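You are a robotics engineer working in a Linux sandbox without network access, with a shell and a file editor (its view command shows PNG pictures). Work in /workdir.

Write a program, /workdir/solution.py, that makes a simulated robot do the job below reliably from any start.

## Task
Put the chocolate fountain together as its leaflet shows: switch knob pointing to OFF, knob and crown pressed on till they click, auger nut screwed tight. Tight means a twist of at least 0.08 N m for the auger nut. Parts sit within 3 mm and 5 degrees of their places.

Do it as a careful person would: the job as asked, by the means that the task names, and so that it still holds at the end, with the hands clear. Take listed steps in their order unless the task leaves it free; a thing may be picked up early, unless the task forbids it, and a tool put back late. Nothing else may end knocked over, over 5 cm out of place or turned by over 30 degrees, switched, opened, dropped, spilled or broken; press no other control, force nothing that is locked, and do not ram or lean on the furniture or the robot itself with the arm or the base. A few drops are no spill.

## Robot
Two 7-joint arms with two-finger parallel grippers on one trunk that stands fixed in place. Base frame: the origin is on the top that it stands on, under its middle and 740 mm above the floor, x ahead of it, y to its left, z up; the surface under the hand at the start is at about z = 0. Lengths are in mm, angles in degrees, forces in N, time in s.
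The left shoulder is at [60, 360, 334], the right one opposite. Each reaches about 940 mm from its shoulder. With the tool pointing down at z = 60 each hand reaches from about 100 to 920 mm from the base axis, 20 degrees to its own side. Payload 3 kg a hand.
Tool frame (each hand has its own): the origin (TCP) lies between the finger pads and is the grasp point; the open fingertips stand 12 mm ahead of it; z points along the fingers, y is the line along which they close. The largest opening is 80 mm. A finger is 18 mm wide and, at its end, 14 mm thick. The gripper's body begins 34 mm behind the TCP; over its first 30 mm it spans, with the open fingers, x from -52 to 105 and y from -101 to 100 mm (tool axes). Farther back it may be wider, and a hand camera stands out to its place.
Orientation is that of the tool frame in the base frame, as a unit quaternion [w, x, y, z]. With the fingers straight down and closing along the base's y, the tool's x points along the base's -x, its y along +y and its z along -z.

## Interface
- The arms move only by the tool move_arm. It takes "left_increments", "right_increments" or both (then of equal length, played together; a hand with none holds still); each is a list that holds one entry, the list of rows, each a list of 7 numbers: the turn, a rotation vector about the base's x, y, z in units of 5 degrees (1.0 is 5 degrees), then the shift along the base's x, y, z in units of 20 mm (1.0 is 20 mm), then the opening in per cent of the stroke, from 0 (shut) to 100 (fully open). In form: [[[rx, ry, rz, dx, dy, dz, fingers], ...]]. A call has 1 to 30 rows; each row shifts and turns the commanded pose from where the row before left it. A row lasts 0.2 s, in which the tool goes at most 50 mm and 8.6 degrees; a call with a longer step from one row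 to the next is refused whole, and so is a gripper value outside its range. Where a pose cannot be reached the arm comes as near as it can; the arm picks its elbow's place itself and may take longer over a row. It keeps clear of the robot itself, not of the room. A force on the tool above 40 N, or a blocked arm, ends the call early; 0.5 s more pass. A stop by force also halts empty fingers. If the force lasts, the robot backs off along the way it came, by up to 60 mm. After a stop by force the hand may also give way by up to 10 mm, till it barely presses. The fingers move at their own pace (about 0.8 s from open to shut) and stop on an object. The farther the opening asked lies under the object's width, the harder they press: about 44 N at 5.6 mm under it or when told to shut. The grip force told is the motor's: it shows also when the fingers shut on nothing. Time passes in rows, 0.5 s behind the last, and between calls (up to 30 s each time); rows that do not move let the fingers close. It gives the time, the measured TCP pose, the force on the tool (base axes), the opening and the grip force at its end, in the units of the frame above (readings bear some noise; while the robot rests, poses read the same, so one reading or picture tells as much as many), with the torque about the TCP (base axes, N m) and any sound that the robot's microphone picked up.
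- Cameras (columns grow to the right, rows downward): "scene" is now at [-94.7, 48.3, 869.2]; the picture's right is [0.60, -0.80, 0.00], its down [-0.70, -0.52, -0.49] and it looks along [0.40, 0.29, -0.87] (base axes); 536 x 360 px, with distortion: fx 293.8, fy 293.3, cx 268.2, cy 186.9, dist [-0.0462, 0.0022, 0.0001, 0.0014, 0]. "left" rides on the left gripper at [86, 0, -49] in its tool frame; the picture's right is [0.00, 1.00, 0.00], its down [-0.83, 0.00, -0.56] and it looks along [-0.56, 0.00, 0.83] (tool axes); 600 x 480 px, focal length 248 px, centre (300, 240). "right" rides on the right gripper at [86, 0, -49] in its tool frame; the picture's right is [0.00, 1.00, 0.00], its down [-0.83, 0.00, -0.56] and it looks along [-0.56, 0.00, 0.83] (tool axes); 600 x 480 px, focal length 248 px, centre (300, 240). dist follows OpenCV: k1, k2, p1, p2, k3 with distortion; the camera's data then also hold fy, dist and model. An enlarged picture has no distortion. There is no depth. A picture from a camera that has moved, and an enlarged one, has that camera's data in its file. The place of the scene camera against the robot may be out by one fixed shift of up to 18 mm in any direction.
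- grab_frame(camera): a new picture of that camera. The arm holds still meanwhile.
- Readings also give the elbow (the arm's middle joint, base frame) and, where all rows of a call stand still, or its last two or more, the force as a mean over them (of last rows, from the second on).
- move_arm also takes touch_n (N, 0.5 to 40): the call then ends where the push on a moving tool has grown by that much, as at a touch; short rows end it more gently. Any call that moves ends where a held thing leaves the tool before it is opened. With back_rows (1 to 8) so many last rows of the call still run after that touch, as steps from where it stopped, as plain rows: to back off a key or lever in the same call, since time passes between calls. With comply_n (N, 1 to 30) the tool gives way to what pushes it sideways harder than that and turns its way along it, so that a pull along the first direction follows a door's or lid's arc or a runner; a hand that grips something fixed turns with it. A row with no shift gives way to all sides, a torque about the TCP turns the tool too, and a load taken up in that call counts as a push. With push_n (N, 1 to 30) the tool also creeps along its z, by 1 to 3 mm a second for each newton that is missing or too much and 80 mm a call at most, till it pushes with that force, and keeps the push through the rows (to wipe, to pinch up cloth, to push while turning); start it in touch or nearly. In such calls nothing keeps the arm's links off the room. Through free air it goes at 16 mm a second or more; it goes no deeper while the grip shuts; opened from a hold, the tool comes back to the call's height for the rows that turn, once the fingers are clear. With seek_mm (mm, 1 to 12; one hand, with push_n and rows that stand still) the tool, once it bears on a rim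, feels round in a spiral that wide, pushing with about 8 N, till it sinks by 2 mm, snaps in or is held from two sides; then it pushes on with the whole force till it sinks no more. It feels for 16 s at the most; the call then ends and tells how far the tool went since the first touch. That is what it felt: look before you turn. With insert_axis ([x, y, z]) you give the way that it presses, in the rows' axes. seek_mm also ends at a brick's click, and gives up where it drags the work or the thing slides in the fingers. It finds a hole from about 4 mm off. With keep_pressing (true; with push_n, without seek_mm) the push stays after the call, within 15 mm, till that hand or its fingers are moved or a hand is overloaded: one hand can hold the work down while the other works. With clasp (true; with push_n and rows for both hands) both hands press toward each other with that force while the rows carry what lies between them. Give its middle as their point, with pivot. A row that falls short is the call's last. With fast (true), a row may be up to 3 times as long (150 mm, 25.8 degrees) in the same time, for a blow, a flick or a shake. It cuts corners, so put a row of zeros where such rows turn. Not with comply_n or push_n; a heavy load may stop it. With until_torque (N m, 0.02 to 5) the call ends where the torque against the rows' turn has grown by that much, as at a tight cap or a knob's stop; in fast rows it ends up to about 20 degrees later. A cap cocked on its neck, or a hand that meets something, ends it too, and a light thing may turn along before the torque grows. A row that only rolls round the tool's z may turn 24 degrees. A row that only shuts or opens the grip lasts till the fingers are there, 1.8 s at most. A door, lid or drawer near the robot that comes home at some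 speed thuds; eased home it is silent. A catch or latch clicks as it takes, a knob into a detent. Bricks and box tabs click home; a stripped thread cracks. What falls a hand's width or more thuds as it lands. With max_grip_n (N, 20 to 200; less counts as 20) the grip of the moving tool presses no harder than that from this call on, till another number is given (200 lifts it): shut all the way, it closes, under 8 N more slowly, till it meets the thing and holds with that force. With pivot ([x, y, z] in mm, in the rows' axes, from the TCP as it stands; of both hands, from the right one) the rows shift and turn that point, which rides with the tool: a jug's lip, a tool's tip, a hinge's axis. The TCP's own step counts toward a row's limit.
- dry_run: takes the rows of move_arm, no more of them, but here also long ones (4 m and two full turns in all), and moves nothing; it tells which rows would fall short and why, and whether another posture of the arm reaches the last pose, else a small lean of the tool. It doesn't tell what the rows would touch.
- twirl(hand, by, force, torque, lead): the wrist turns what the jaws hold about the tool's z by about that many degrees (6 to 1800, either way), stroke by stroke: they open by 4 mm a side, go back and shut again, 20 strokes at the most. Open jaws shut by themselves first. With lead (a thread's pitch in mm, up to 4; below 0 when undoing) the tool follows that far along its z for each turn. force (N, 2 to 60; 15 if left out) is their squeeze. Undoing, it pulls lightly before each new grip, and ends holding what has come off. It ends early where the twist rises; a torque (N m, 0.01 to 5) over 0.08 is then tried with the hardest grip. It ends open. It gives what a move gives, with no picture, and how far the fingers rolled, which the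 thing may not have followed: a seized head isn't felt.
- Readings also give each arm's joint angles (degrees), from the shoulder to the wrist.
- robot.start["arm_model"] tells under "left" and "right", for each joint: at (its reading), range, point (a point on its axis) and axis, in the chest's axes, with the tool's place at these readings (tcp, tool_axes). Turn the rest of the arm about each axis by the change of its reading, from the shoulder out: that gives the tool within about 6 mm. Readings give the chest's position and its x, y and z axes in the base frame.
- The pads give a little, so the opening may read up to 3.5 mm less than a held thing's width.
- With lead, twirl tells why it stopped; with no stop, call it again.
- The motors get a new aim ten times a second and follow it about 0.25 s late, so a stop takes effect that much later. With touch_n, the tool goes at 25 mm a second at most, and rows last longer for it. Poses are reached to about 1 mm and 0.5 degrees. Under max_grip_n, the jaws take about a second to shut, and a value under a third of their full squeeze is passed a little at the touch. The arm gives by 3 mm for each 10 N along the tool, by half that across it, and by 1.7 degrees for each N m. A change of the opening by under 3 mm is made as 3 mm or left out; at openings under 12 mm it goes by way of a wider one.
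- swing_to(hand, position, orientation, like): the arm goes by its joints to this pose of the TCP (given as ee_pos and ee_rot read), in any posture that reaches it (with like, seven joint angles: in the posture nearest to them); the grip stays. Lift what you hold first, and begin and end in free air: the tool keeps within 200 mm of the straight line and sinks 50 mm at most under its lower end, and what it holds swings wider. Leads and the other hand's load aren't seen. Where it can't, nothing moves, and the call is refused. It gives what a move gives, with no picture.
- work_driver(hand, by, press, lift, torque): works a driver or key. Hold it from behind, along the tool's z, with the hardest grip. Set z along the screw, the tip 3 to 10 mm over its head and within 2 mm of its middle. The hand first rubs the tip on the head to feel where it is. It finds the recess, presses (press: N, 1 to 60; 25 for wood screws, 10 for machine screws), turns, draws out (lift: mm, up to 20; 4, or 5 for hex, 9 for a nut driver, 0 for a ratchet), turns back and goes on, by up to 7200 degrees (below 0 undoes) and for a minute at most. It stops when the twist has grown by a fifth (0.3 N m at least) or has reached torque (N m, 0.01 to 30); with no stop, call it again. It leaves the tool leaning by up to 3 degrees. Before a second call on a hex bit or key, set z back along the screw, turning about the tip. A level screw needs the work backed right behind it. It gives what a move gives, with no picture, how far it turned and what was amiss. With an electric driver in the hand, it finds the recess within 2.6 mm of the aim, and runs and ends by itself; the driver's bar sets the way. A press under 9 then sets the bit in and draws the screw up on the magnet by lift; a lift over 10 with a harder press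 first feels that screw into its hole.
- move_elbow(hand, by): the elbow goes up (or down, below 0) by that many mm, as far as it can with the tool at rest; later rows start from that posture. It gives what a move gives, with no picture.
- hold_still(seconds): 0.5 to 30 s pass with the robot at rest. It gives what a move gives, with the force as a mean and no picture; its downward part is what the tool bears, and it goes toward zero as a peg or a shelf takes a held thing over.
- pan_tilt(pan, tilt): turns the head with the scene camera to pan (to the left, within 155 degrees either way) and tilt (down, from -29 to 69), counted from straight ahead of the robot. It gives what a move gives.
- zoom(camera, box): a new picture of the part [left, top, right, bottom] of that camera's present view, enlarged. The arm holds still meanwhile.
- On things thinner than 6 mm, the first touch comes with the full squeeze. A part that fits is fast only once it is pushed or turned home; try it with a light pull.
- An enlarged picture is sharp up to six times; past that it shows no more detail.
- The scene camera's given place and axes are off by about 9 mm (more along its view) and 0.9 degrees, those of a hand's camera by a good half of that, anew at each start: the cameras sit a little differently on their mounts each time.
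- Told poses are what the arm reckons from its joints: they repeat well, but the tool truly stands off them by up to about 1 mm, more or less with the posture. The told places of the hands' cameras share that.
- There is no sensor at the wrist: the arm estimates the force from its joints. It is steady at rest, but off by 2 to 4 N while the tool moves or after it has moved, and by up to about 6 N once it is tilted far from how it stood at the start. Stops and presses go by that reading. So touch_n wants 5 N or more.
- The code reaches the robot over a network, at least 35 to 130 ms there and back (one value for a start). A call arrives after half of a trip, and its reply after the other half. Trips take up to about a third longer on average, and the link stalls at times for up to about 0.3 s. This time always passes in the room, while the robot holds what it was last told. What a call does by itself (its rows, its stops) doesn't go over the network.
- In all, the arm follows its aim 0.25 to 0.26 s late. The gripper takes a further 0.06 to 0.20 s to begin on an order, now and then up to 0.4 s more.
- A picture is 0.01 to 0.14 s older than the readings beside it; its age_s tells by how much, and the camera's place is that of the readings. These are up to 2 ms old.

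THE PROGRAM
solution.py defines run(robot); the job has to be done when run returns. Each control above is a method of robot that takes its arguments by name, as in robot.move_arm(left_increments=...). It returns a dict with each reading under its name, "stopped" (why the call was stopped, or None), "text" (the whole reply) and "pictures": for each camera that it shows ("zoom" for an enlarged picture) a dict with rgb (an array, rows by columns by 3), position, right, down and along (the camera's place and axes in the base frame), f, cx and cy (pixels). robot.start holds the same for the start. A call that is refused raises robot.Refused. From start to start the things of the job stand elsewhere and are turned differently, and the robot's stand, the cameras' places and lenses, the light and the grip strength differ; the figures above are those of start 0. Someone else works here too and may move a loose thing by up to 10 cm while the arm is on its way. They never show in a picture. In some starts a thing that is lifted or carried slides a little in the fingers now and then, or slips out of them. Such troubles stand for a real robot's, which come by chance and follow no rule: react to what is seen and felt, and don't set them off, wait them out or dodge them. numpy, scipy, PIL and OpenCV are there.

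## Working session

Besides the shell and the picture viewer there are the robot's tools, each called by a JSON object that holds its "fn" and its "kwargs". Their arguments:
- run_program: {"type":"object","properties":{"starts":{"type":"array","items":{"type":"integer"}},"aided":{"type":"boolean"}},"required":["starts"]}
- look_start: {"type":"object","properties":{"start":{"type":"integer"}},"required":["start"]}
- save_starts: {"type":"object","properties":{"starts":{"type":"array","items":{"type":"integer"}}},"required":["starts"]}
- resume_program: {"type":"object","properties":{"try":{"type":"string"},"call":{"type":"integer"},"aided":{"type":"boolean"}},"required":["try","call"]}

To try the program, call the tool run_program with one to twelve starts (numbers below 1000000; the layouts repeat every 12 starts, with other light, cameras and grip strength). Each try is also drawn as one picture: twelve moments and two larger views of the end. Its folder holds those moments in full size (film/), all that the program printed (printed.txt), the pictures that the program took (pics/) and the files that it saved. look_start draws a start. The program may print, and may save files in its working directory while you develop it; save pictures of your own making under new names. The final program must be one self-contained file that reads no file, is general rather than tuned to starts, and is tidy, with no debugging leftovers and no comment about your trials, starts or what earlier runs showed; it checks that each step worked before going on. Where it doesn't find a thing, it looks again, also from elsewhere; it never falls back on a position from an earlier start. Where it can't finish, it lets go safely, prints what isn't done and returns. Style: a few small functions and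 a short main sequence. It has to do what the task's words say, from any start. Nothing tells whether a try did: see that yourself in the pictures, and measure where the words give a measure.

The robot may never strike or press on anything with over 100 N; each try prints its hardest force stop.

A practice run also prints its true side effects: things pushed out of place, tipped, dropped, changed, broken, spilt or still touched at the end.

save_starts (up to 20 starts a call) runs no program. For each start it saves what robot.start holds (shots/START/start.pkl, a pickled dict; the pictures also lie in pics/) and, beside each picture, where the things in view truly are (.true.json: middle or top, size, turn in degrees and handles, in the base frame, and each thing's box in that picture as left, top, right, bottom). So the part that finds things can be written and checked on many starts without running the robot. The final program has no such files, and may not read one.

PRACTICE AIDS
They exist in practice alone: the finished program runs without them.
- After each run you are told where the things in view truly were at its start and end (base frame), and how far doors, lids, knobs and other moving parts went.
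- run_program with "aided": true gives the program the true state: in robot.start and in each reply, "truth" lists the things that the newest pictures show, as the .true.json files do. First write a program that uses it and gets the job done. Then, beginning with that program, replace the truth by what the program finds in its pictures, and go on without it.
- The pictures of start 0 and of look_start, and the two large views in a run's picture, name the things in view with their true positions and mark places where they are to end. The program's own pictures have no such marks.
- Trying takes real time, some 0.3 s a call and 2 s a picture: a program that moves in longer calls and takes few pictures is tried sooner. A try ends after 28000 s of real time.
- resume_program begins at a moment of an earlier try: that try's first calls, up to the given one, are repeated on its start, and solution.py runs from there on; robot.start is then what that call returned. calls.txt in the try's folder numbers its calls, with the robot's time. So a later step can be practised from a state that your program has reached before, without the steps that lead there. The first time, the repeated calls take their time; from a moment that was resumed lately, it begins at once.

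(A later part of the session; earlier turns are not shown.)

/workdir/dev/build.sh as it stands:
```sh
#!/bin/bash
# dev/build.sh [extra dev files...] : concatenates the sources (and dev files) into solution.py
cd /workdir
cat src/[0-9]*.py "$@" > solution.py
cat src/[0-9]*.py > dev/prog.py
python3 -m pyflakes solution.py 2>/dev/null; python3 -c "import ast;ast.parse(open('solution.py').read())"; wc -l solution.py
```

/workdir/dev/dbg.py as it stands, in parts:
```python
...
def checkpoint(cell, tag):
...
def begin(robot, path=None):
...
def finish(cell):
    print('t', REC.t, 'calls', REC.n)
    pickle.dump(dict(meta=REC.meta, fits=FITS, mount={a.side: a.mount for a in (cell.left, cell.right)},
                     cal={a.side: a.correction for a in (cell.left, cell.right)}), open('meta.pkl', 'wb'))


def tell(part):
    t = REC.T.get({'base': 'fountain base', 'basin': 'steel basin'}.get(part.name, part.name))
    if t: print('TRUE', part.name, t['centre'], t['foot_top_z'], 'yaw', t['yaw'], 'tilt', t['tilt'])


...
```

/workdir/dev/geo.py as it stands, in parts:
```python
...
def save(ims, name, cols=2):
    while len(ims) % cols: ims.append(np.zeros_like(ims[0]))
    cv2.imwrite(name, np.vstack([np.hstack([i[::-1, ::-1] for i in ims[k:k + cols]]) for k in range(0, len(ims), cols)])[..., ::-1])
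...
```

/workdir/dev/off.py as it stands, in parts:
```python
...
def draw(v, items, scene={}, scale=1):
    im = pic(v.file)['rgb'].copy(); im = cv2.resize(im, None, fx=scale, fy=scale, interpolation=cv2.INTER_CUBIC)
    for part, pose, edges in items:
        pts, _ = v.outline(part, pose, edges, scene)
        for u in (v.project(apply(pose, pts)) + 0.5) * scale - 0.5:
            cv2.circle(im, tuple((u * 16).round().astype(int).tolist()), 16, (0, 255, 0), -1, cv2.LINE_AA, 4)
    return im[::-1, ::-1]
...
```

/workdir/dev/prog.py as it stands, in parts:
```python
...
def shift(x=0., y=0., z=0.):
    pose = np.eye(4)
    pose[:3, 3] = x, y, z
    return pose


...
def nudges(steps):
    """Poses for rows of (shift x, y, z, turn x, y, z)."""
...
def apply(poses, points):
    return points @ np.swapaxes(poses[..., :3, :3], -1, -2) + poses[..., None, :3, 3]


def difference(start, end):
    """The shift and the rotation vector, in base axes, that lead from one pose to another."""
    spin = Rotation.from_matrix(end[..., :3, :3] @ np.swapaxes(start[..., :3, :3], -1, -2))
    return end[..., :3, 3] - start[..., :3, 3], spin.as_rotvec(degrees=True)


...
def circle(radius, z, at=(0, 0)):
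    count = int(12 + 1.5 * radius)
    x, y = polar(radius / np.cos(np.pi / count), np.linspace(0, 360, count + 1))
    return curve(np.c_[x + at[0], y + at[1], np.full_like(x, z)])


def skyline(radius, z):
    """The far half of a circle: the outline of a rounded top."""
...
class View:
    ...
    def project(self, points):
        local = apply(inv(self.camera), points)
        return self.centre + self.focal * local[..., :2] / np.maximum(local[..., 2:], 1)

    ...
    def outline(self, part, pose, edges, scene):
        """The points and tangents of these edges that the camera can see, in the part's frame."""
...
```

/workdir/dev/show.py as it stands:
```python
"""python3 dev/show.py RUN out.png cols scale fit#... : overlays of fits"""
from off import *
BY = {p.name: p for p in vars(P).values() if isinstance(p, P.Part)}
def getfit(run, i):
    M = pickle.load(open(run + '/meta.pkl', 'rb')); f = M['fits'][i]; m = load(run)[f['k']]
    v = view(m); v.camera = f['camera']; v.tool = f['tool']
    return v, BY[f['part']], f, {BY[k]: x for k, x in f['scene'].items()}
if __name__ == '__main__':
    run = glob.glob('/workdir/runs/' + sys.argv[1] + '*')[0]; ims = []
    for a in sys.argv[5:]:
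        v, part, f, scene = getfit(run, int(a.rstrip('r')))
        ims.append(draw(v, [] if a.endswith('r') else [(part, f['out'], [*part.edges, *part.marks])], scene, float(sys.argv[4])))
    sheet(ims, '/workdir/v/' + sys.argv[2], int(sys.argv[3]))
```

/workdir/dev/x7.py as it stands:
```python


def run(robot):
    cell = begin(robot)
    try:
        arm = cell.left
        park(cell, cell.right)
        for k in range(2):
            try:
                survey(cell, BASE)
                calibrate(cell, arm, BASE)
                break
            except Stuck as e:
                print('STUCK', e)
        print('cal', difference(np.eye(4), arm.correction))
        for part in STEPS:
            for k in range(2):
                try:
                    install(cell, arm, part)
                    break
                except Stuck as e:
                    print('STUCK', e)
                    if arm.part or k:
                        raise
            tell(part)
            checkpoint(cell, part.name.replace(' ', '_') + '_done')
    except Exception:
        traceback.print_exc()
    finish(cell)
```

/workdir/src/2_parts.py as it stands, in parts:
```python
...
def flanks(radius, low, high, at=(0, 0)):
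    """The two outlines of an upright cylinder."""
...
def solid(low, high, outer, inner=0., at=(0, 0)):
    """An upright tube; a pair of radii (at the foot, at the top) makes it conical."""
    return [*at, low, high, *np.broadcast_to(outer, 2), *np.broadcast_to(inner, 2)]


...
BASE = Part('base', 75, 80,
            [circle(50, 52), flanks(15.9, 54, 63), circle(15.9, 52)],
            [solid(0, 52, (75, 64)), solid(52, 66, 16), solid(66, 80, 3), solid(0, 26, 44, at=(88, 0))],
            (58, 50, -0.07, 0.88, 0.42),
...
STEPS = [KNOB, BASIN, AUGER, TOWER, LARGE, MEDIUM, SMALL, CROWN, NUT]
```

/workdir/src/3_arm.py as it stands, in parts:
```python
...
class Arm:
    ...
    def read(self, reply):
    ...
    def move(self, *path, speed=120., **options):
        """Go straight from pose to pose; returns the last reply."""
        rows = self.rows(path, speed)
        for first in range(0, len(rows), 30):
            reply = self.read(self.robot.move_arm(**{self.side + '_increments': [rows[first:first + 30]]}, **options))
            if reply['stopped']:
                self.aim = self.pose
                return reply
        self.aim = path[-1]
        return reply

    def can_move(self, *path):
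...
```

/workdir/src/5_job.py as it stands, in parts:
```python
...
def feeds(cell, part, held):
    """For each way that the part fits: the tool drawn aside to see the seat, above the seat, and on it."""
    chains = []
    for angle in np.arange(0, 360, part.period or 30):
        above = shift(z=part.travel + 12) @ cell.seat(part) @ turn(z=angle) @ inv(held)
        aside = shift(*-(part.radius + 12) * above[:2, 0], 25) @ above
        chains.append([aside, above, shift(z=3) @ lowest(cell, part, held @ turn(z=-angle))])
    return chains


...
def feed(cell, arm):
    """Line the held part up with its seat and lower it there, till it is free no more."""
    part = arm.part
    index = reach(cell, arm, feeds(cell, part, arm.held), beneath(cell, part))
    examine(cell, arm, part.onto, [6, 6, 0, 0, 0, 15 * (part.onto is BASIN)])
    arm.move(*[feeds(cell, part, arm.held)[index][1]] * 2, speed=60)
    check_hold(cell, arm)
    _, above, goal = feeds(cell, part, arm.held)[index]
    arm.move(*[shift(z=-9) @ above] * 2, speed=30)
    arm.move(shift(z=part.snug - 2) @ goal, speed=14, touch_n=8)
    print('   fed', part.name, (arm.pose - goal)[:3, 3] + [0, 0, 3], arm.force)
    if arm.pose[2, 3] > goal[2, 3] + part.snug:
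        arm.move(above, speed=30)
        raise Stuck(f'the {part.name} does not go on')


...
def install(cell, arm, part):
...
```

{"fn": "resume_program", "kwargs": {"try": "030_start2", "call": 67, "aided": true}}

```text
start 2: the program ran to its end; ended at 131 s after 25 calls; force stops 0; side effects: cf knob is still touched; picture: runs/031_start2/film.png
truly, at the start (base frame, mm): fountain base middle [357.0, 466.0, 40.0], turned -89.0 degrees; steel basin middle [385.0, 690.0, 22.0], turned -65.0 degrees; auger middle [219.0, 636.0, 79.0], turned -93.0 degrees; tower middle [367.0, 831.0, 65.0], turned -39.0 degrees; large tier middle [400.0, 310.0, 13.0], turned -90.0 degrees; medium tier middle [208.0, 315.0, 13.0], turned -103.0 degrees; small tier middle [310.0, 195.0, 12.0], turned -90.0 degrees; switch knob middle [208.0, 216.0, 9.0], turned -46.0 degrees; crown middle [449.0, 161.0, 9.0], turned -75.0 degrees; thumb nut middle [309.0, -76.0, 123.0], turned -90.0 degrees; pump leaflet middle [589.0, 140.0, 133.0], turned -90.0 degrees; thumb nut middle [265.0, 1.0, 123.0], turned -90.0 degrees; clamp ring middle [265.0, -39.0, 116.0], turned -90.0 degrees; pump housing middle [265.0, -67.0, 97.0], turned -90.0 degrees; fountain leaflet middle [589.0, 570.0, 133.0], turned -90.0 degrees; thumb nut middle [221.0, -76.0, 123.0], turned -90.0 degrees
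truly, at the end (base frame, mm): fountain base middle [357.0, 466.0, 40.0], turned -89.0 degrees; steel basin middle [385.0, 690.0, 22.0], turned -65.0 degrees; auger middle [219.0, 636.0, 79.0], turned -93.0 degrees; tower middle [367.0, 831.0, 65.0], turned -39.0 degrees; large tier middle [400.0, 310.0, 13.0], turned -90.0 degrees; medium tier middle [208.0, 315.0, 13.0], turned -103.0 degrees; small tier middle [310.0, 195.0, 12.0], turned -90.0 degrees; switch knob middle [282.0, 464.0, 50.0], turned -89.0 degrees; crown middle [449.0, 161.0, 9.0], turned -75.0 degrees; drying stand middle [219.0, 636.0, 12.0], turned -113.0 degrees; fountain leaflet middle [589.0, 570.0, 133.0], turned -90.0 degrees; thumb nut middle [309.0, -76.0, 123.0], turned -90.0 degrees; scrap tray middle [255.0, 100.0, 11.0], turned -90.0 degrees; thumb nut middle [221.0, -76.0, 123.0], turned -90.0 degrees; clamp ring middle [265.0, -39.0, 116.0], turned -90.0 degrees; pump housing middle [265.0, -67.0, 97.0], turned -90.0 degrees
 lean 19 q [-76.  -8.  53. 166.  14.  39.  -6.] plan-q [ 50.   3. -54.   0. -12.  -1.   8.] err 1.8/0.2 (5.8s)
aside t 112.2 [-0.62 -1.39  0.93] [-0.1   0.17 -0.13] F [0.5 1.1 0.7] q [-75.5  52.8  14.4]
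 still t 112.9 [-0.62 -1.29  1.03] [-0.1   0.17 -0.13] F [0.6 0.7 0.8] q [-75.5  52.8  14.4]
 still t 113.7 [-0.62 -1.29  1.03] [-0.1   0.17 -0.13] F [0.7 0.8 0.6] q [-75.5  52.8  14.4]
 still t 114.4 [-0.62 -1.39  1.03] [-0.1   0.17 -0.13] F [0.6 0.9 1. ] q [-75.5  52.8  14.4]
[73] t=114.4 fit#0 switch shaft at [282.55 465.8   25.79] yaw -179.6 tilt 0.0 moved [ 0.37  0.73 -0.21] [0. 0. 0.] share 0.88 (0.0s)
above t 115.9 [-1.07 -1.1   0.43] [-0.1   0.17 -0.13] F [-2.3  0.7  0.3] q [-77.1  53.5   9.6]
 still t 116.7 [-0.97 -1.1   0.43] [-0.1   0.17 -0.13] F [-2.3  0.8  0.5] q [-77.1  53.5   9.6]
 still t 117.4 [-0.97 -1.1   0.53] [-0.1   0.17 -0.13] F [-2.3  0.8  0.4] q [-77.1  53.5   9.6]
 still t 118.2 [-0.97 -1.1   0.53] [-0.1   0.17 -0.13] F [-2.4  0.7  0.3] q [-77.1  53.5   9.6]
low t 119.3 [-0.87 -1.    0.73] [-0.17  0.03 -0.1 ] F [0.  0.5 1.9] q [-78.8  52.8   2.7]
 still t 120.0 [-0.87 -1.    0.73] [-0.1   0.17 -0.13] F [-0.2  0.8  1.8] q [-78.8  52.8   2.7]
 still t 120.8 [-0.87 -1.    0.73] [-0.1   0.17 -0.13] F [-0.1  1.   2. ] q [-78.8  52.8   2.7]
 corrected t 121.5 [ 0.23 -0.2  -0.37] [-0.2   0.05  0.49] F [-2.9 -1.6 -0.1] q [-79.   52.5   1.7]
 corrected t 122.3 [-0.47 -0.2   0.23] [ 0.59 -0.11 -0.09] F [-0.6 -0.6  0.8] q [-78.7  52.7   1.4]
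 corrected t 123.0 [0.43 0.8  0.13] [-0.17  0.03 -0.1 ] F [-1.5 -0.6  0.9] q [-79.   52.4   1.4]
 corrected t 123.8 [ 0.33 -0.6  -0.07] [-0.1   0.17 -0.13] F [-0.4  1.   0. ] q [-78.8  52.5   1.8]
[85] t=123.8 fit#1 switch knob HELD at [282.9  464.68  40.95] yaw 180.0 tilt 1.6 moved [ 0.18  0.07 -0.13] [ 0.5  -1.66 -0.36] share 0.86 (0.1s)
high t 125.6 [ 0.53 -0.4   0.23] [-0.1   0.17 -0.13] F [-0.1  1.7  1.8] q [-74.9  54.8  20.4]
 down t 126.5 [ 0.33 -0.3   0.13] [-0.1   0.17 -0.13] F [-0.7  2.2  0.7] q [-76.1  55.5  18.6]
 down t 127.5 [ 0.13 -0.7   0.13] [-0.1   0.17 -0.13] F [-1.3  2.1  0.7] q [-77.4  56.1  16.5]
 down t 128.4 [ 0.23 -0.8  -0.07] [-0.17  0.03 -0.1 ] F [-0.3 -0.6  1.3] q [-78.9  56.6  13.6]
 down t 129.3 [ 0.13 -0.5  -0.57] [-0.17  0.03 -0.1 ] F [-0.7  2.6 -0.4] q [-80.4  56.9   9.9]
 down t 130.3 [ 0.13 -0.2  -0.17] [-0.05  0.07 -0.01] F [0.4 2.3 0.2] q [-81.6  56.7   5.9]
 down t 131.2 [ 0.13 -0.7  -0.47] [-0.17  0.03 -0.1 ] F [-1.1 -1.1  0.1] q [-82.4  55.8   1.1]
t 131.2 calls 92
```

```bash
cd /workdir; cut -c1-170 runs/031_start2/printed.txt | head -12
```

```text
[69] t=112.2 reach [303. 476.  95.] lean 19 q [-76.  -8.  53. 166.  14.  39.  -6.] plan-q [ 50.   3. -54.   0. -12.  -1.   8.] err 1.8/0.2 (5.8s)
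aside t 112.2 [-0.62 -1.39  0.93] [-0.1   0.17 -0.13] F [0.5 1.1 0.7] q [-75.5  52.8  14.4]
 still t 112.9 [-0.62 -1.29  1.03] [-0.1   0.17 -0.13] F [0.6 0.7 0.8] q [-75.5  52.8  14.4]
 still t 113.7 [-0.62 -1.29  1.03] [-0.1   0.17 -0.13] F [0.7 0.8 0.6] q [-75.5  52.8  14.4]
 still t 114.4 [-0.62 -1.39  1.03] [-0.1   0.17 -0.13] F [0.6 0.9 1. ] q [-75.5  52.8  14.4]
[73] t=114.4 fit#0 switch shaft at [282.55 465.8   25.79] yaw -179.6 tilt 0.0 moved [ 0.37  0.73 -0.21] [0. 0. 0.] share 0.88 (0.0s)
above t 115.9 [-1.07 -1.1   0.43] [-0.1   0.17 -0.13] F [-2.3  0.7  0.3] q [-77.1  53.5   9.6]
 still t 116.7 [-0.97 -1.1   0.43] [-0.1   0.17 -0.13] F [-2.3  0.8  0.5] q [-77.1  53.5   9.6]
 still t 117.4 [-0.97 -1.1   0.53] [-0.1   0.17 -0.13] F [-2.3  0.8  0.4] q [-77.1  53.5   9.6]
 still t 118.2 [-0.97 -1.1   0.53] [-0.1   0.17 -0.13] F [-2.4  0.7  0.3] q [-77.1  53.5   9.6]
low t 119.3 [-0.87 -1.    0.73] [-0.17  0.03 -0.1 ] F [0.  0.5 1.9] q [-78.8  52.8   2.7]
 still t 120.0 [-0.87 -1.    0.73] [-0.1   0.17 -0.13] F [-0.2  0.8  1.8] q [-78.8  52.8   2.7]
```

View /workdir/v/a.png

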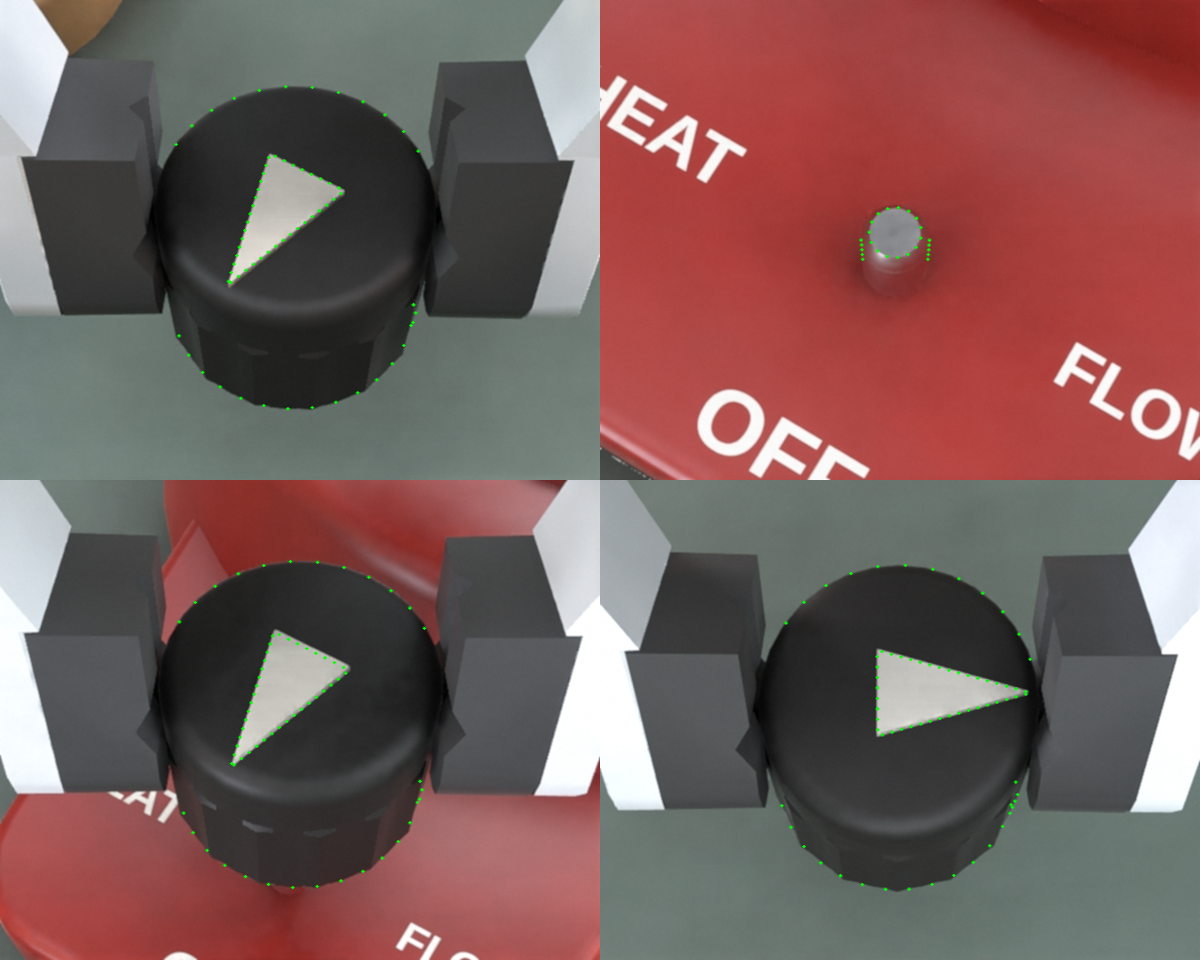

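```bash
cd /workdir; python3 - <<'E'
p='/workdir/src/3_arm.py'; s=open(p).read()
s=s.replace("""        self.aim = path[-1]
        return reply
""","""        lag = np.concatenate(difference(np.eye(4), inv(path[-1]) @ self.pose))
        self.aim = path[-1] @ nudges(lag * 0.4 * (norm(self.force) < 6))      # in free air, learn from the readings
        return reply
""")
open(p,'w').write(s)
p='/workdir/src/5_job.py'; s=open(p).read()
s=s.replace("""    arm.move(shift(z=part.snug - 2) @ goal, speed=14, touch_n=8)
""","""    arm.move(shift(z=part.snug - 2) @ goal, speed=14, touch_n=12)
""")
open(p,'w').write(s)
E
dev/build.sh dev/dbg.py dev/x7.py
```

```text
1073 solution.py
```

{"fn": "run_program", "kwargs": {"starts": [2], "aided": true}}

```text
start 2: the program ran to its end; ended at 155 s after 108 calls; force stops 0; side effects: cf basin is still touched; picture: runs/032_start2/film.png
truly, at the start (base frame, mm): fountain base middle [357.0, 466.0, 40.0], turned -89.0 degrees; steel basin middle [385.0, 690.0, 22.0], turned -65.0 degrees; auger middle [219.0, 636.0, 79.0], turned -93.0 degrees; tower middle [367.0, 831.0, 65.0], turned -39.0 degrees; large tier middle [400.0, 310.0, 13.0], turned -90.0 degrees; medium tier middle [208.0, 315.0, 13.0], turned -103.0 degrees; small tier middle [310.0, 195.0, 12.0], turned -90.0 degrees; switch knob middle [208.0, 216.0, 9.0], turned -46.0 degrees; crown middle [449.0, 161.0, 9.0], turned -75.0 degrees; thumb nut middle [309.0, -76.0, 123.0], turned -90.0 degrees; pump leaflet middle [589.0, 140.0, 133.0], turned -90.0 degrees; thumb nut middle [265.0, 1.0, 123.0], turned -90.0 degrees; clamp ring middle [265.0, -39.0, 116.0], turned -90.0 degrees; pump housing middle [265.0, -67.0, 97.0], turned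 -90.0 degrees; fountain leaflet middle [589.0, 570.0, 133.0], turned -90.0 degrees; thumb nut middle [221.0, -76.0, 123.0], turned -90.0 degrees
truly, at the end (base frame, mm): fountain base middle [356.0, 466.0, 40.0], turned -89.0 degrees; steel basin middle [430.0, 387.0, 141.0], turned -89.0 degrees; auger middle [219.0, 636.0, 79.0], turned -93.0 degrees; tower middle [367.0, 831.0, 65.0], turned -39.0 degrees; large tier middle [400.0, 310.0, 13.0], turned -90.0 degrees; medium tier middle [208.0, 315.0, 13.0], turned -103.0 degrees; small tier middle [310.0, 195.0, 12.0], turned -90.0 degrees; switch knob middle [282.0, 465.0, 35.0], turned -88.0 degrees; crown middle [449.0, 161.0, 9.0], turned -75.0 degrees; auger nut middle [172.0, 499.0, 12.0], turned -71.0 degrees; fountain leaflet middle [589.0, 570.0, 133.0], turned -90.0 degrees; pump leaflet middle [589.0, 140.0, 133.0], turned -90.0 degrees; thumb nut middle [309.0, -76.0, 123.0], turned -90.0 degrees; drying stand middle [219.0, 636.0, 12.0], turned -113.0 degrees; scrap tray middle [255.0, 100.0, 11.0], turned -90.0 degrees; thumb nut middle [221.0, -76.0, 123.0], turned -90.0 degrees
w -179.8 tilt 1.8 moved [ 0.17  0.08 -0.06] [ 0.63 -1.65 -0.43] share 0.89 (0.1s)
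   fed switch knob [0.16 0.69 3.38] [2.  2.4 0.4]
   press [282.7 465.6  47.7] [3.  2.3 0.9] None
   press [282.7 465.8  46.1] [2.1 2.7 0.2] None
   press [282.3 465.7  45.5] [1.7 3.4 2.3] None
   press [282.4 465.7  45.3] [-1.2  1.2  8.2] None
   press [282.4 465.7  45.1] [-1.5  0.7 13.8] None
[80] t=119.9 move_arm stopped=None z=[282.9, 465.4, 44.2] F=[-2.1, -0.1, 13.0] {'heard': 'snap'}
   press [282.9 465.4  44.2] [-2.1 -0.1 13. ] snap
[84] t=123.5 fit#33 switch knob at [282.48 465.11  25.25] yaw -178.9 tilt 1.0 moved [-0.37 -0.42 -0.56] [ 0.73 -0.19  0.31] share 0.99 (0.2s)
TRUE switch knob [282.0, 465.0, 35.0] [26.0, 43.0] yaw -88.0 tilt 0
=== checkpoint switch_knob_done after call 84 t=123.5
[96] t=140.9 reach [384. 689.  82.] lean 0 q [-53.  15.   7. 144.  -5.  20. -76.] plan-q [ 8.  0. -7. -0.  5.  0. -4.] err 0.4/0.2 (1.8s)
[97] t=140.9 fit#43 basin at [385.88 689.69  -0.69] yaw 84.7 tilt 0.0 moved [ 1.32  0.55 -0.69] [ 0.    0.   -0.36] share 0.97 (0.5s)
[99] t=142.8 reach [386. 690.  80.] lean 0 q [-53.  15.   7. 144.  -6.  20. -77.] plan-q [ 8. -0. -7. -0.  6.  0. -4.] err 0.3/0.1 (1.0s)
[100] t=142.8 fit#44 basin at [385.98 689.86  -0.88] yaw 84.7 tilt 0.0 moved [ 0.09  0.17 -0.19] [ 0.  0. -0.] share 0.97 (0.3s)
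[105] t=151.2 fit#45 basin HELD at [386.26 690.    63.31] yaw 84.7 tilt 0.5 moved [0.56 0.14 0.3 ] [-0.1  -0.17  0.05] share 0.95 (0.2s)
=== checkpoint basin_held after call 105 t=151.2
[107] t=155.1 reach [431. 386. 134.] lean 0 q [-30.  -6.  27. 161.   7.  25. -68.] plan-q [ 18.   0. -19.   0.  -5.  -1.   4.] err 0.4/0.2 (3.5s)
[108] t=155.1 fit#46 base at [383.84 465.69   0.  ] yaw -179.3 tilt 0.0 moved [0. 0. 0.] [0. 0. 0.] share 0.00 (0.1s)
STUCK the base is not where it was expected
Traceback (most recent call last):
  File "solution.py", line 1063, in run
    install(cell, arm, part)
    ~~~~~~~^^^^^^^^^^^^^^^^^
  File "solution.py", line 886, in install
    feed(cell, arm)
    ~~~~^^^^^^^^^^^
  File "solution.py", line 1043, in feed
    _feed(cell, arm)
    ~~~~~^^^^^^^^^^^
  File "solution.py", line 849, in feed
    examine(cell, arm, part.onto, [6, 6, 0, 0, 0, 15 * (part.onto is BASIN)])
    ~~~~~~~^^^^^^^^^^^^^^^^^^^^^^^^^^^^^^^^^^^^^^^^^^^^^^^^^^^^^^^^^^^^^^^^^^
  File "solution.py", line 686, in examine
    raise Stuck(f'the {part.name} is not where it was expected')
<run_path>.Stuck: the base is not where it was expected
t 155.1 calls 108
```

```bash
cd /workdir; grep -v "^left\|^right\|^chest\|^head" runs/032_start2/printed.txt | grep -v "reach\|checkpoint" | cut -c1-170 | sed -n '6,130p'
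```

```text
[39] t=64.7 fit#24 switch knob at [208.81 216.07  -0.8 ] yaw -136.6 tilt 0.0 moved [ 1.63 -0.06 -0.8 ] [0.   0.   8.91] share 0.96 (0.3s)
[42] t=66.9 fit#25 switch knob at [208.75 216.16  -0.51] yaw -136.5 tilt 0.0 moved [-0.06  0.1   0.29] [0.   0.   0.09] share 0.96 (0.2s)
[47] t=73.0 fit#26 switch knob HELD at [209.72 216.13  35.18] yaw -135.3 tilt 0.7 moved [ 0.74 -0.21 -1.11] [-0.48 -0.56  1.02] share 0.97 (0.1s)
[50] t=79.9 fit#27 switch knob HELD at [216.14 750.08  40.28] yaw 29.8 tilt 0.3 moved [ 0.03 -0.03  0.14] [ 0.21  0.01 -0.05] share 0.99 (0.1s)
[52] t=83.4 move_arm stopped=stopped in row 5 (left hand): TOUCH z=[215.9, 751.4, 19.6] F=[-0.3, 0.6, 3.1] {}
[59] t=96.2 fit#28 switch knob at [217.34 749.32  -1.2 ] yaw 29.0 tilt 0.0 moved [ 1.34 -0.68 -1.2 ] [ 0.    0.   -0.98] share 0.93 (0.2s)
[62] t=98.0 fit#29 switch knob at [217.24 749.24  -1.1 ] yaw 28.9 tilt 0.0 moved [-0.1  -0.09  0.1 ] [ 0.    0.   -0.17] share 0.95 (0.2s)
[67] t=104.0 fit#30 switch knob HELD at [217.46 748.72  35.07] yaw 28.5 tilt 0.1 moved [-0.33 -1.32 -0.59] [ 0.02  0.13 -0.38] share 0.99 (0.1s)
[70] t=109.8 fit#31 switch shaft at [282.45 465.63  25.82] yaw -179.6 tilt 0.0 moved [ 0.28  0.45 -0.18] [0. 0. 0.] share 0.96 (0.0s)
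[72] t=111.3 fit#32 switch knob HELD at [282.81 464.88  50.08] yaw -179.8 tilt 1.8 moved [ 0.17  0.08 -0.06] [ 0.63 -1.65 -0.43] share 0.89 (0.1s)
   fed switch knob [0.16 0.69 3.38] [2.  2.4 0.4]
   press [282.7 465.6  47.7] [3.  2.3 0.9] None
   press [282.7 465.8  46.1] [2.1 2.7 0.2] None
   press [282.3 465.7  45.5] [1.7 3.4 2.3] None
   press [282.4 465.7  45.3] [-1.2  1.2  8.2] None
   press [282.4 465.7  45.1] [-1.5  0.7 13.8] None
[80] t=119.9 move_arm stopped=None z=[282.9, 465.4, 44.2] F=[-2.1, -0.1, 13.0] {'heard': 'snap'}
   press [282.9 465.4  44.2] [-2.1 -0.1 13. ] snap
[84] t=123.5 fit#33 switch knob at [282.48 465.11  25.25] yaw -178.9 tilt 1.0 moved [-0.37 -0.42 -0.56] [ 0.73 -0.19  0.31] share 0.99 (0.2s)
TRUE switch knob [282.0, 465.0, 35.0] [26.0, 43.0] yaw -88.0 tilt 0
[97] t=140.9 fit#43 basin at [385.88 689.69  -0.69] yaw 84.7 tilt 0.0 moved [ 1.32  0.55 -0.69] [ 0.    0.   -0.36] share 0.97 (0.5s)
[100] t=142.8 fit#44 basin at [385.98 689.86  -0.88] yaw 84.7 tilt 0.0 moved [ 0.09  0.17 -0.19] [ 0.  0. -0.] share 0.97 (0.3s)
[105] t=151.2 fit#45 basin HELD at [386.26 690.    63.31] yaw 84.7 tilt 0.5 moved [0.56 0.14 0.3 ] [-0.1  -0.17  0.05] share 0.95 (0.2s)
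[108] t=155.1 fit#46 base at [383.84 465.69   0.  ] yaw -179.3 tilt 0.0 moved [0. 0. 0.] [0. 0. 0.] share 0.00 (0.1s)
STUCK the base is not where it was expected
Traceback (most recent call last):
  File "solution.py", line 1063, in run
    install(cell, arm, part)
    ~~~~~~~^^^^^^^^^^^^^^^^^
  File "solution.py", line 886, in install
    feed(cell, arm)
    ~~~~^^^^^^^^^^^
  File "solution.py", line 1043, in feed
    _feed(cell, arm)
    ~~~~~^^^^^^^^^^^
  File "solution.py", line 849, in feed
    examine(cell, arm, part.onto, [6, 6, 0, 0, 0, 15 * (part.onto is BASIN)])
    ~~~~~~~^^^^^^^^^^^^^^^^^^^^^^^^^^^^^^^^^^^^^^^^^^^^^^^^^^^^^^^^^^^^^^^^^^
  File "solution.py", line 686, in examine
    raise Stuck(f'the {part.name} is not where it was expected')
<run_path>.Stuck: the base is not where it was expected
t 155.1 calls 108
```

```bash
cd /workdir/dev; python3 show.py 032 a.png 2 1 46 45; python3 - <<'E'
from show import *
v, part, f, scene = getfit(glob.glob('/workdir/runs/032*')[0], 46)
for k in scene:
    print(k.name, len(v.outline(part, f['pose'], part.edges, {k: scene[k]})[0]))
print(v.gap, v.camera[:3,3])
E
```

```text
base 51
switch shaft 51
switch knob 51
large tier 51
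medium tier 51
small tier 51
tower 51
drying stand 51
crown 51
auger nut 51
auger 51
basin 5
39.6 [393.03 454.33 177.43]
```

View /workdir/v/a.png

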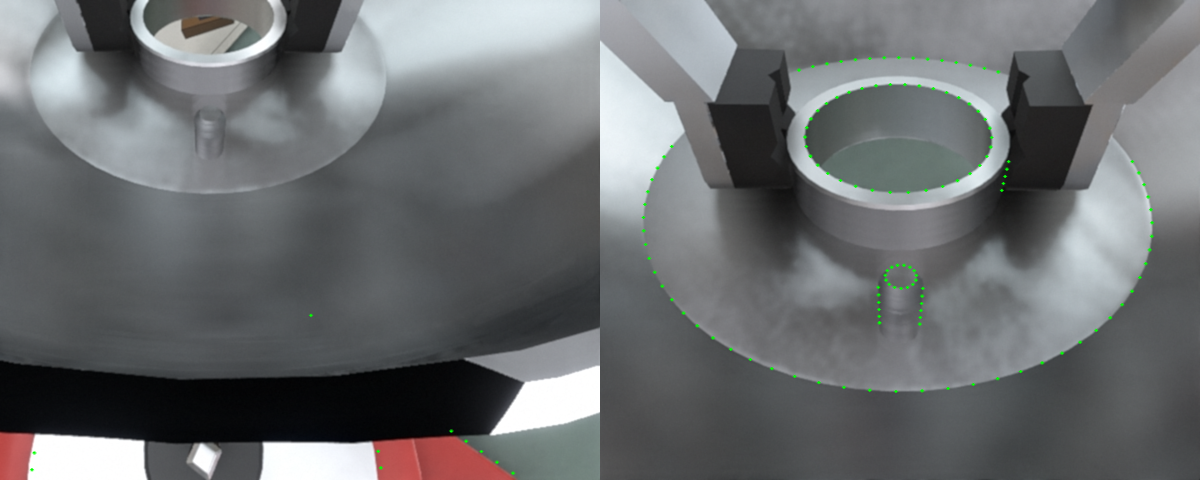

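```bash
cd /workdir/dev; python3 - <<'E'
from show import *
import cv2
run=glob.glob('/workdir/runs/032*')[0]
ims=[]
for i in (10,12):
    v, part, f, scene = getfit(run, i)
    im=draw(v,[(part,f['out'],[P.skyline(15.9,65),P.circle(14.9,66)])],{},4)
    c=(v.project(P.apply(f['out'],np.array([[0,0,64.]])))[0]*4).astype(int)
    im=np.asarray(im); ims.append(im[max(0,c[1]-300):c[1]+300,c[0]-300:c[0]+300])
from PIL import Image
Image.fromarray(np.hstack(ims)).save('/workdir/v/a.png')
E
```

```text
(no output)
```

View /workdir/v/a.png

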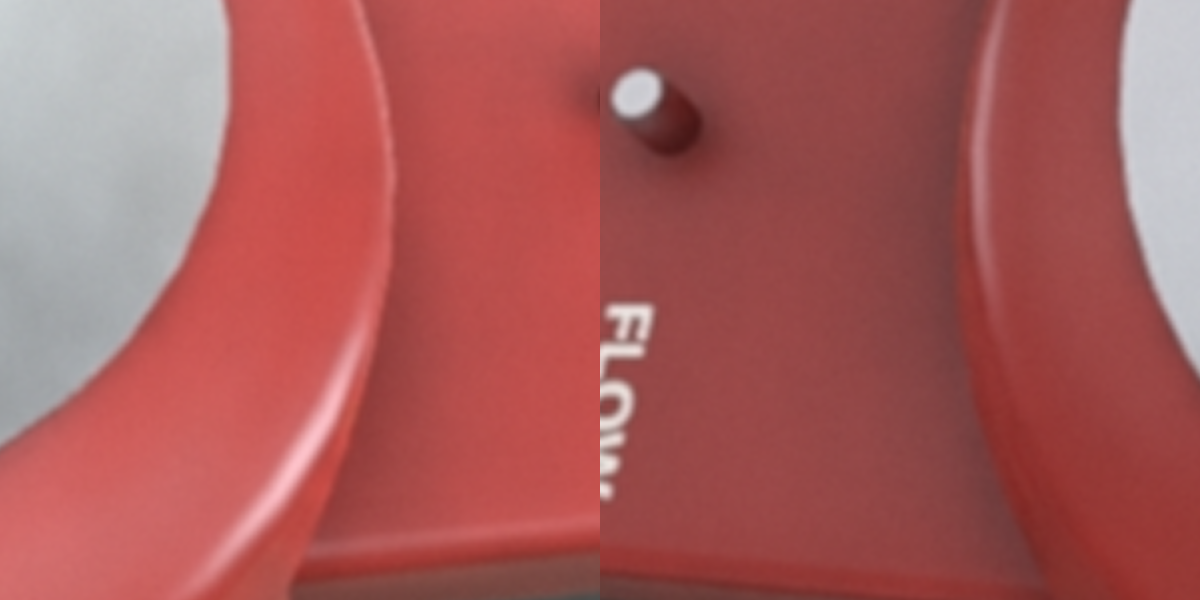

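```bash
cd /workdir/dev; sed -n '/^def draw/,/^def sheet/p' off.py; python3 - <<'E'
from show import *
run=glob.glob('/workdir/runs/032*')[0]
ims=[]
for i in (10,12):
    v, part, f, scene = getfit(run, i)
    im=np.asarray(draw(v,[(part,f['out'],[P.skyline(15.9,65),P.circle(14.9,66)])],{},4))
    c=(v.project(P.apply(f['out'],np.array([[0,0,64.]])))[0]*4).astype(int); c=np.array([2400,1920])-c
    ims.append(im[max(0,c[1]-300):max(0,c[1]-300)+600,c[0]-300:c[0]+300])
from PIL import Image
Image.fromarray(np.hstack(ims)).save('/workdir/v/a.png')
E
```

```text
def draw(v, items, scene={}, scale=1):
    im = pic(v.file)['rgb'].copy(); im = cv2.resize(im, None, fx=scale, fy=scale, interpolation=cv2.INTER_CUBIC)
    for part, pose, edges in items:
        pts, _ = v.outline(part, pose, edges, scene)
        for u in (v.project(apply(pose, pts)) + 0.5) * scale - 0.5:
            cv2.circle(im, tuple((u * 16).round().astype(int).tolist()), 16, (0, 255, 0), -1, cv2.LINE_AA, 4)
    return im[::-1, ::-1]
def sheet(ims, path, cols):
```

View /workdir/v/a.png

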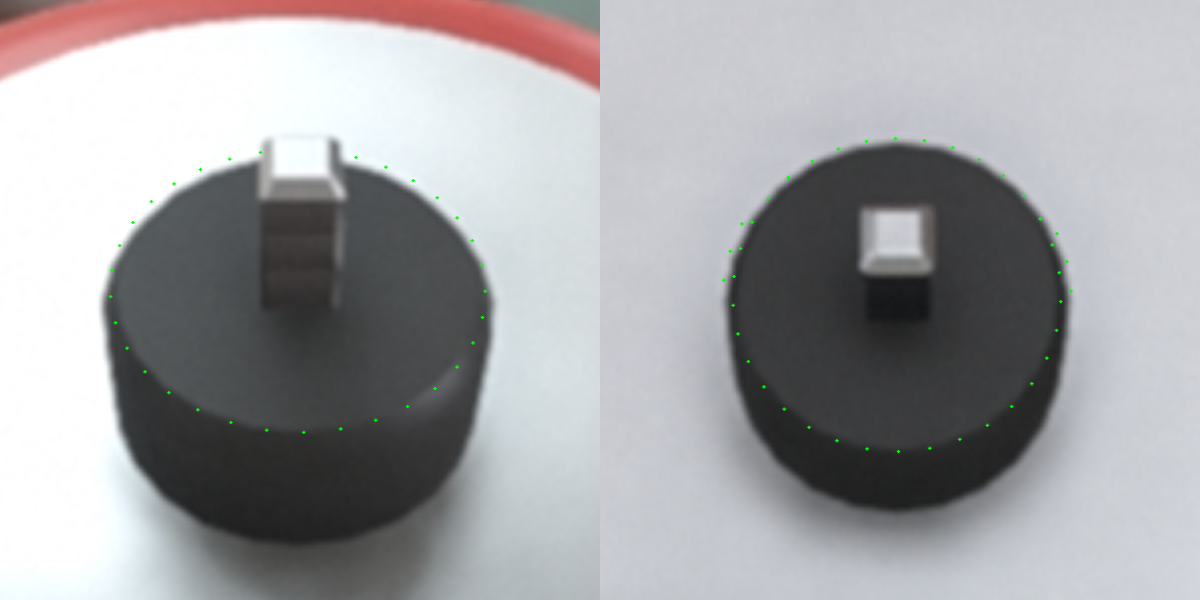

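```bash
cd /workdir; python3 - <<'E'
p='/workdir/src/2_parts.py'; s=open(p).read()
s=s.replace("[circle(50, 52), flanks(15.9, 54, 63), circle(15.9, 52)],","[circle(50, 52), flanks(15.9, 54, 63), circle(15.9, 52), skyline(15.85, 64)],")
s=s.replace("solid(52, 66, 16), solid(66, 80, 3)","solid(52, 64, 16), solid(64, 80, 3)")
open(p,'w').write(s)
p='/workdir/src/5_job.py'; s=open(p).read()
s=s.replace("aside = shift(*-(part.radius + 12) * above[:2, 0], 25) @ above","aside = shift(*-min(part.radius + 12, 78) * above[:2, 0], 10 + part.radius) @ above")
open(p,'w').write(s)
E
cat > dev/x9.py <<'E'


def run(robot):
    cell = begin(robot, open('/workdir/dev/ck.txt').read().strip())
    try:
        arm = cell.left
        global survey, fetch
        for part in STEPS:
            if part in cell.mounted:
                continue
            for k in range(2):
                try:
                    if arm.part:
                        keep = survey, fetch
                        survey = fetch = lambda *a: None
                        try:
                            install(cell, arm, part)
                        finally:
                            survey, fetch = keep
                    else:
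                        install(cell, arm, part)
                    break
                except Stuck as e:
                    print('STUCK', e); tell(part)
                    if arm.part or k or 'expected' in str(e) and part in cell.where and cell.where[part][2, 3] > 20:
                        raise
            tell(part)
            checkpoint(cell, part.name.replace(' ', '_') + '_done')
    except Exception:
        traceback.print_exc()
    finish(cell)
E
echo /workdir/runs/032_start2/ck_basin_held.pkl > dev/ck.txt; dev/build.sh dev/dbg.py dev/x9.py
cat > dev/log.sh <<'E'
#!/bin/bash
# compact view of a run's prints
grep -v "^left\|^right\|^chest\|^head" /workdir/runs/$1*/printed.txt | grep -v "${2:-reach}" | cut -c1-175
E
chmod +x dev/log.sh
```

```text
1075 solution.py
```

{"fn": "resume_program", "kwargs": {"try": "032_start2", "call": 105, "aided": true}}

```text
start 2: the program ran to its end; ended at 154 s after 3 calls; force stops 0; side effects: cf basin is still touched; picture: runs/033_start2/film.png
truly, at the start (base frame, mm): fountain base middle [357.0, 466.0, 40.0], turned -89.0 degrees; steel basin middle [385.0, 690.0, 22.0], turned -65.0 degrees; auger middle [219.0, 636.0, 79.0], turned -93.0 degrees; tower middle [367.0, 831.0, 65.0], turned -39.0 degrees; large tier middle [400.0, 310.0, 13.0], turned -90.0 degrees; medium tier middle [208.0, 315.0, 13.0], turned -103.0 degrees; small tier middle [310.0, 195.0, 12.0], turned -90.0 degrees; switch knob middle [208.0, 216.0, 9.0], turned -46.0 degrees; crown middle [449.0, 161.0, 9.0], turned -75.0 degrees; thumb nut middle [309.0, -76.0, 123.0], turned -90.0 degrees; pump leaflet middle [589.0, 140.0, 133.0], turned -90.0 degrees; thumb nut middle [265.0, 1.0, 123.0], turned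 -90.0 degrees; clamp ring middle [265.0, -39.0, 116.0], turned -90.0 degrees; pump housing middle [265.0, -67.0, 97.0], turned -90.0 degrees; fountain leaflet middle [589.0, 570.0, 133.0], turned -90.0 degrees; thumb nut middle [221.0, -76.0, 123.0], turned -90.0 degrees
truly, at the end (base frame, mm): fountain base middle [356.0, 466.0, 40.0], turned -89.0 degrees; steel basin middle [423.0, 400.0, 205.0], turned -89.0 degrees; auger middle [219.0, 636.0, 79.0], turned -93.0 degrees; tower middle [367.0, 831.0, 65.0], turned -39.0 degrees; large tier middle [400.0, 310.0, 13.0], turned -90.0 degrees; medium tier middle [208.0, 315.0, 13.0], turned -103.0 degrees; small tier middle [310.0, 195.0, 12.0], turned -90.0 degrees; switch knob middle [282.0, 465.0, 35.0], turned -88.0 degrees; crown middle [449.0, 161.0, 9.0], turned -75.0 degrees; fountain leaflet middle [589.0, 570.0, 133.0], turned -90.0 degrees; pump leaflet middle [589.0, 140.0, 133.0], turned -90.0 degrees; thumb nut middle [309.0, -76.0, 123.0], turned -90.0 degrees; drying stand middle [219.0, 636.0, 12.0], turned -113.0 degrees; thumb nut middle [221.0, -76.0, 123.0], turned -90.0 degrees; clamp ring middle [265.0, -39.0, 116.0], turned -90.0 degrees; pump housing middle [265.0, -67.0, 97.0], turned -90.0 degrees
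=== checkpoint basin_held after call 105 t=151.2
[107] t=154.1 reach [423. 399. 199.] lean 0 q [-29. -20.  25. 160.  13.  39. -75.] plan-q [ 17.   1. -19.   0. -10.  -1.   7.] err 0.2/0.3 (2.9s)
[108] t=154.1 fit#0 base at [384.74 466.31   0.03] yaw -179.3 tilt 0.0 moved [0.9  0.62 0.03] [0. 0. 0.] share 0.26 (0.1s)
STUCK the base is not where it was expected
TRUE basin [423.0, 400.0, 205.0] [183.0, 228.0] yaw -89.0 tilt 0
Traceback (most recent call last):
  File "solution.py", line 1061, in run
    install(cell, arm, part)
    ~~~~~~~^^^^^^^^^^^^^^^^^
  File "solution.py", line 886, in install
    feed(cell, arm)
    ~~~~^^^^^^^^^^^
  File "solution.py", line 1043, in feed
    _feed(cell, arm)
    ~~~~~^^^^^^^^^^^
  File "solution.py", line 849, in feed
    examine(cell, arm, part.onto, [6, 6, 0, 0, 0, 15 * (part.onto is BASIN)])
    ~~~~~~~^^^^^^^^^^^^^^^^^^^^^^^^^^^^^^^^^^^^^^^^^^^^^^^^^^^^^^^^^^^^^^^^^^
  File "solution.py", line 686, in examine
    raise Stuck(f'the {part.name} is not where it was expected')
<run_path>.Stuck: the base is not where it was expected
t 154.1 calls 108
```

```bash
cd /workdir; dev/log.sh 033 | head -90
```

```text
=== checkpoint basin_held after call 105 t=151.2
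[108] t=154.1 fit#0 base at [384.74 466.31   0.03] yaw -179.3 tilt 0.0 moved [0.9  0.62 0.03] [0. 0. 0.] share 0.26 (0.1s)
STUCK the base is not where it was expected
TRUE basin [423.0, 400.0, 205.0] [183.0, 228.0] yaw -89.0 tilt 0
Traceback (most recent call last):
  File "solution.py", line 1061, in run
    install(cell, arm, part)
    ~~~~~~~^^^^^^^^^^^^^^^^^
  File "solution.py", line 886, in install
    feed(cell, arm)
    ~~~~^^^^^^^^^^^
  File "solution.py", line 1043, in feed
    _feed(cell, arm)
    ~~~~~^^^^^^^^^^^
  File "solution.py", line 849, in feed
    examine(cell, arm, part.onto, [6, 6, 0, 0, 0, 15 * (part.onto is BASIN)])
    ~~~~~~~^^^^^^^^^^^^^^^^^^^^^^^^^^^^^^^^^^^^^^^^^^^^^^^^^^^^^^^^^^^^^^^^^^
  File "solution.py", line 686, in examine
    raise Stuck(f'the {part.name} is not where it was expected')
<run_path>.Stuck: the base is not where it was expected
t 154.1 calls 108
```

```bash
cd /workdir/dev; python3 show.py 033 a.png 1 1.6 0
```

```text
(no output)
```

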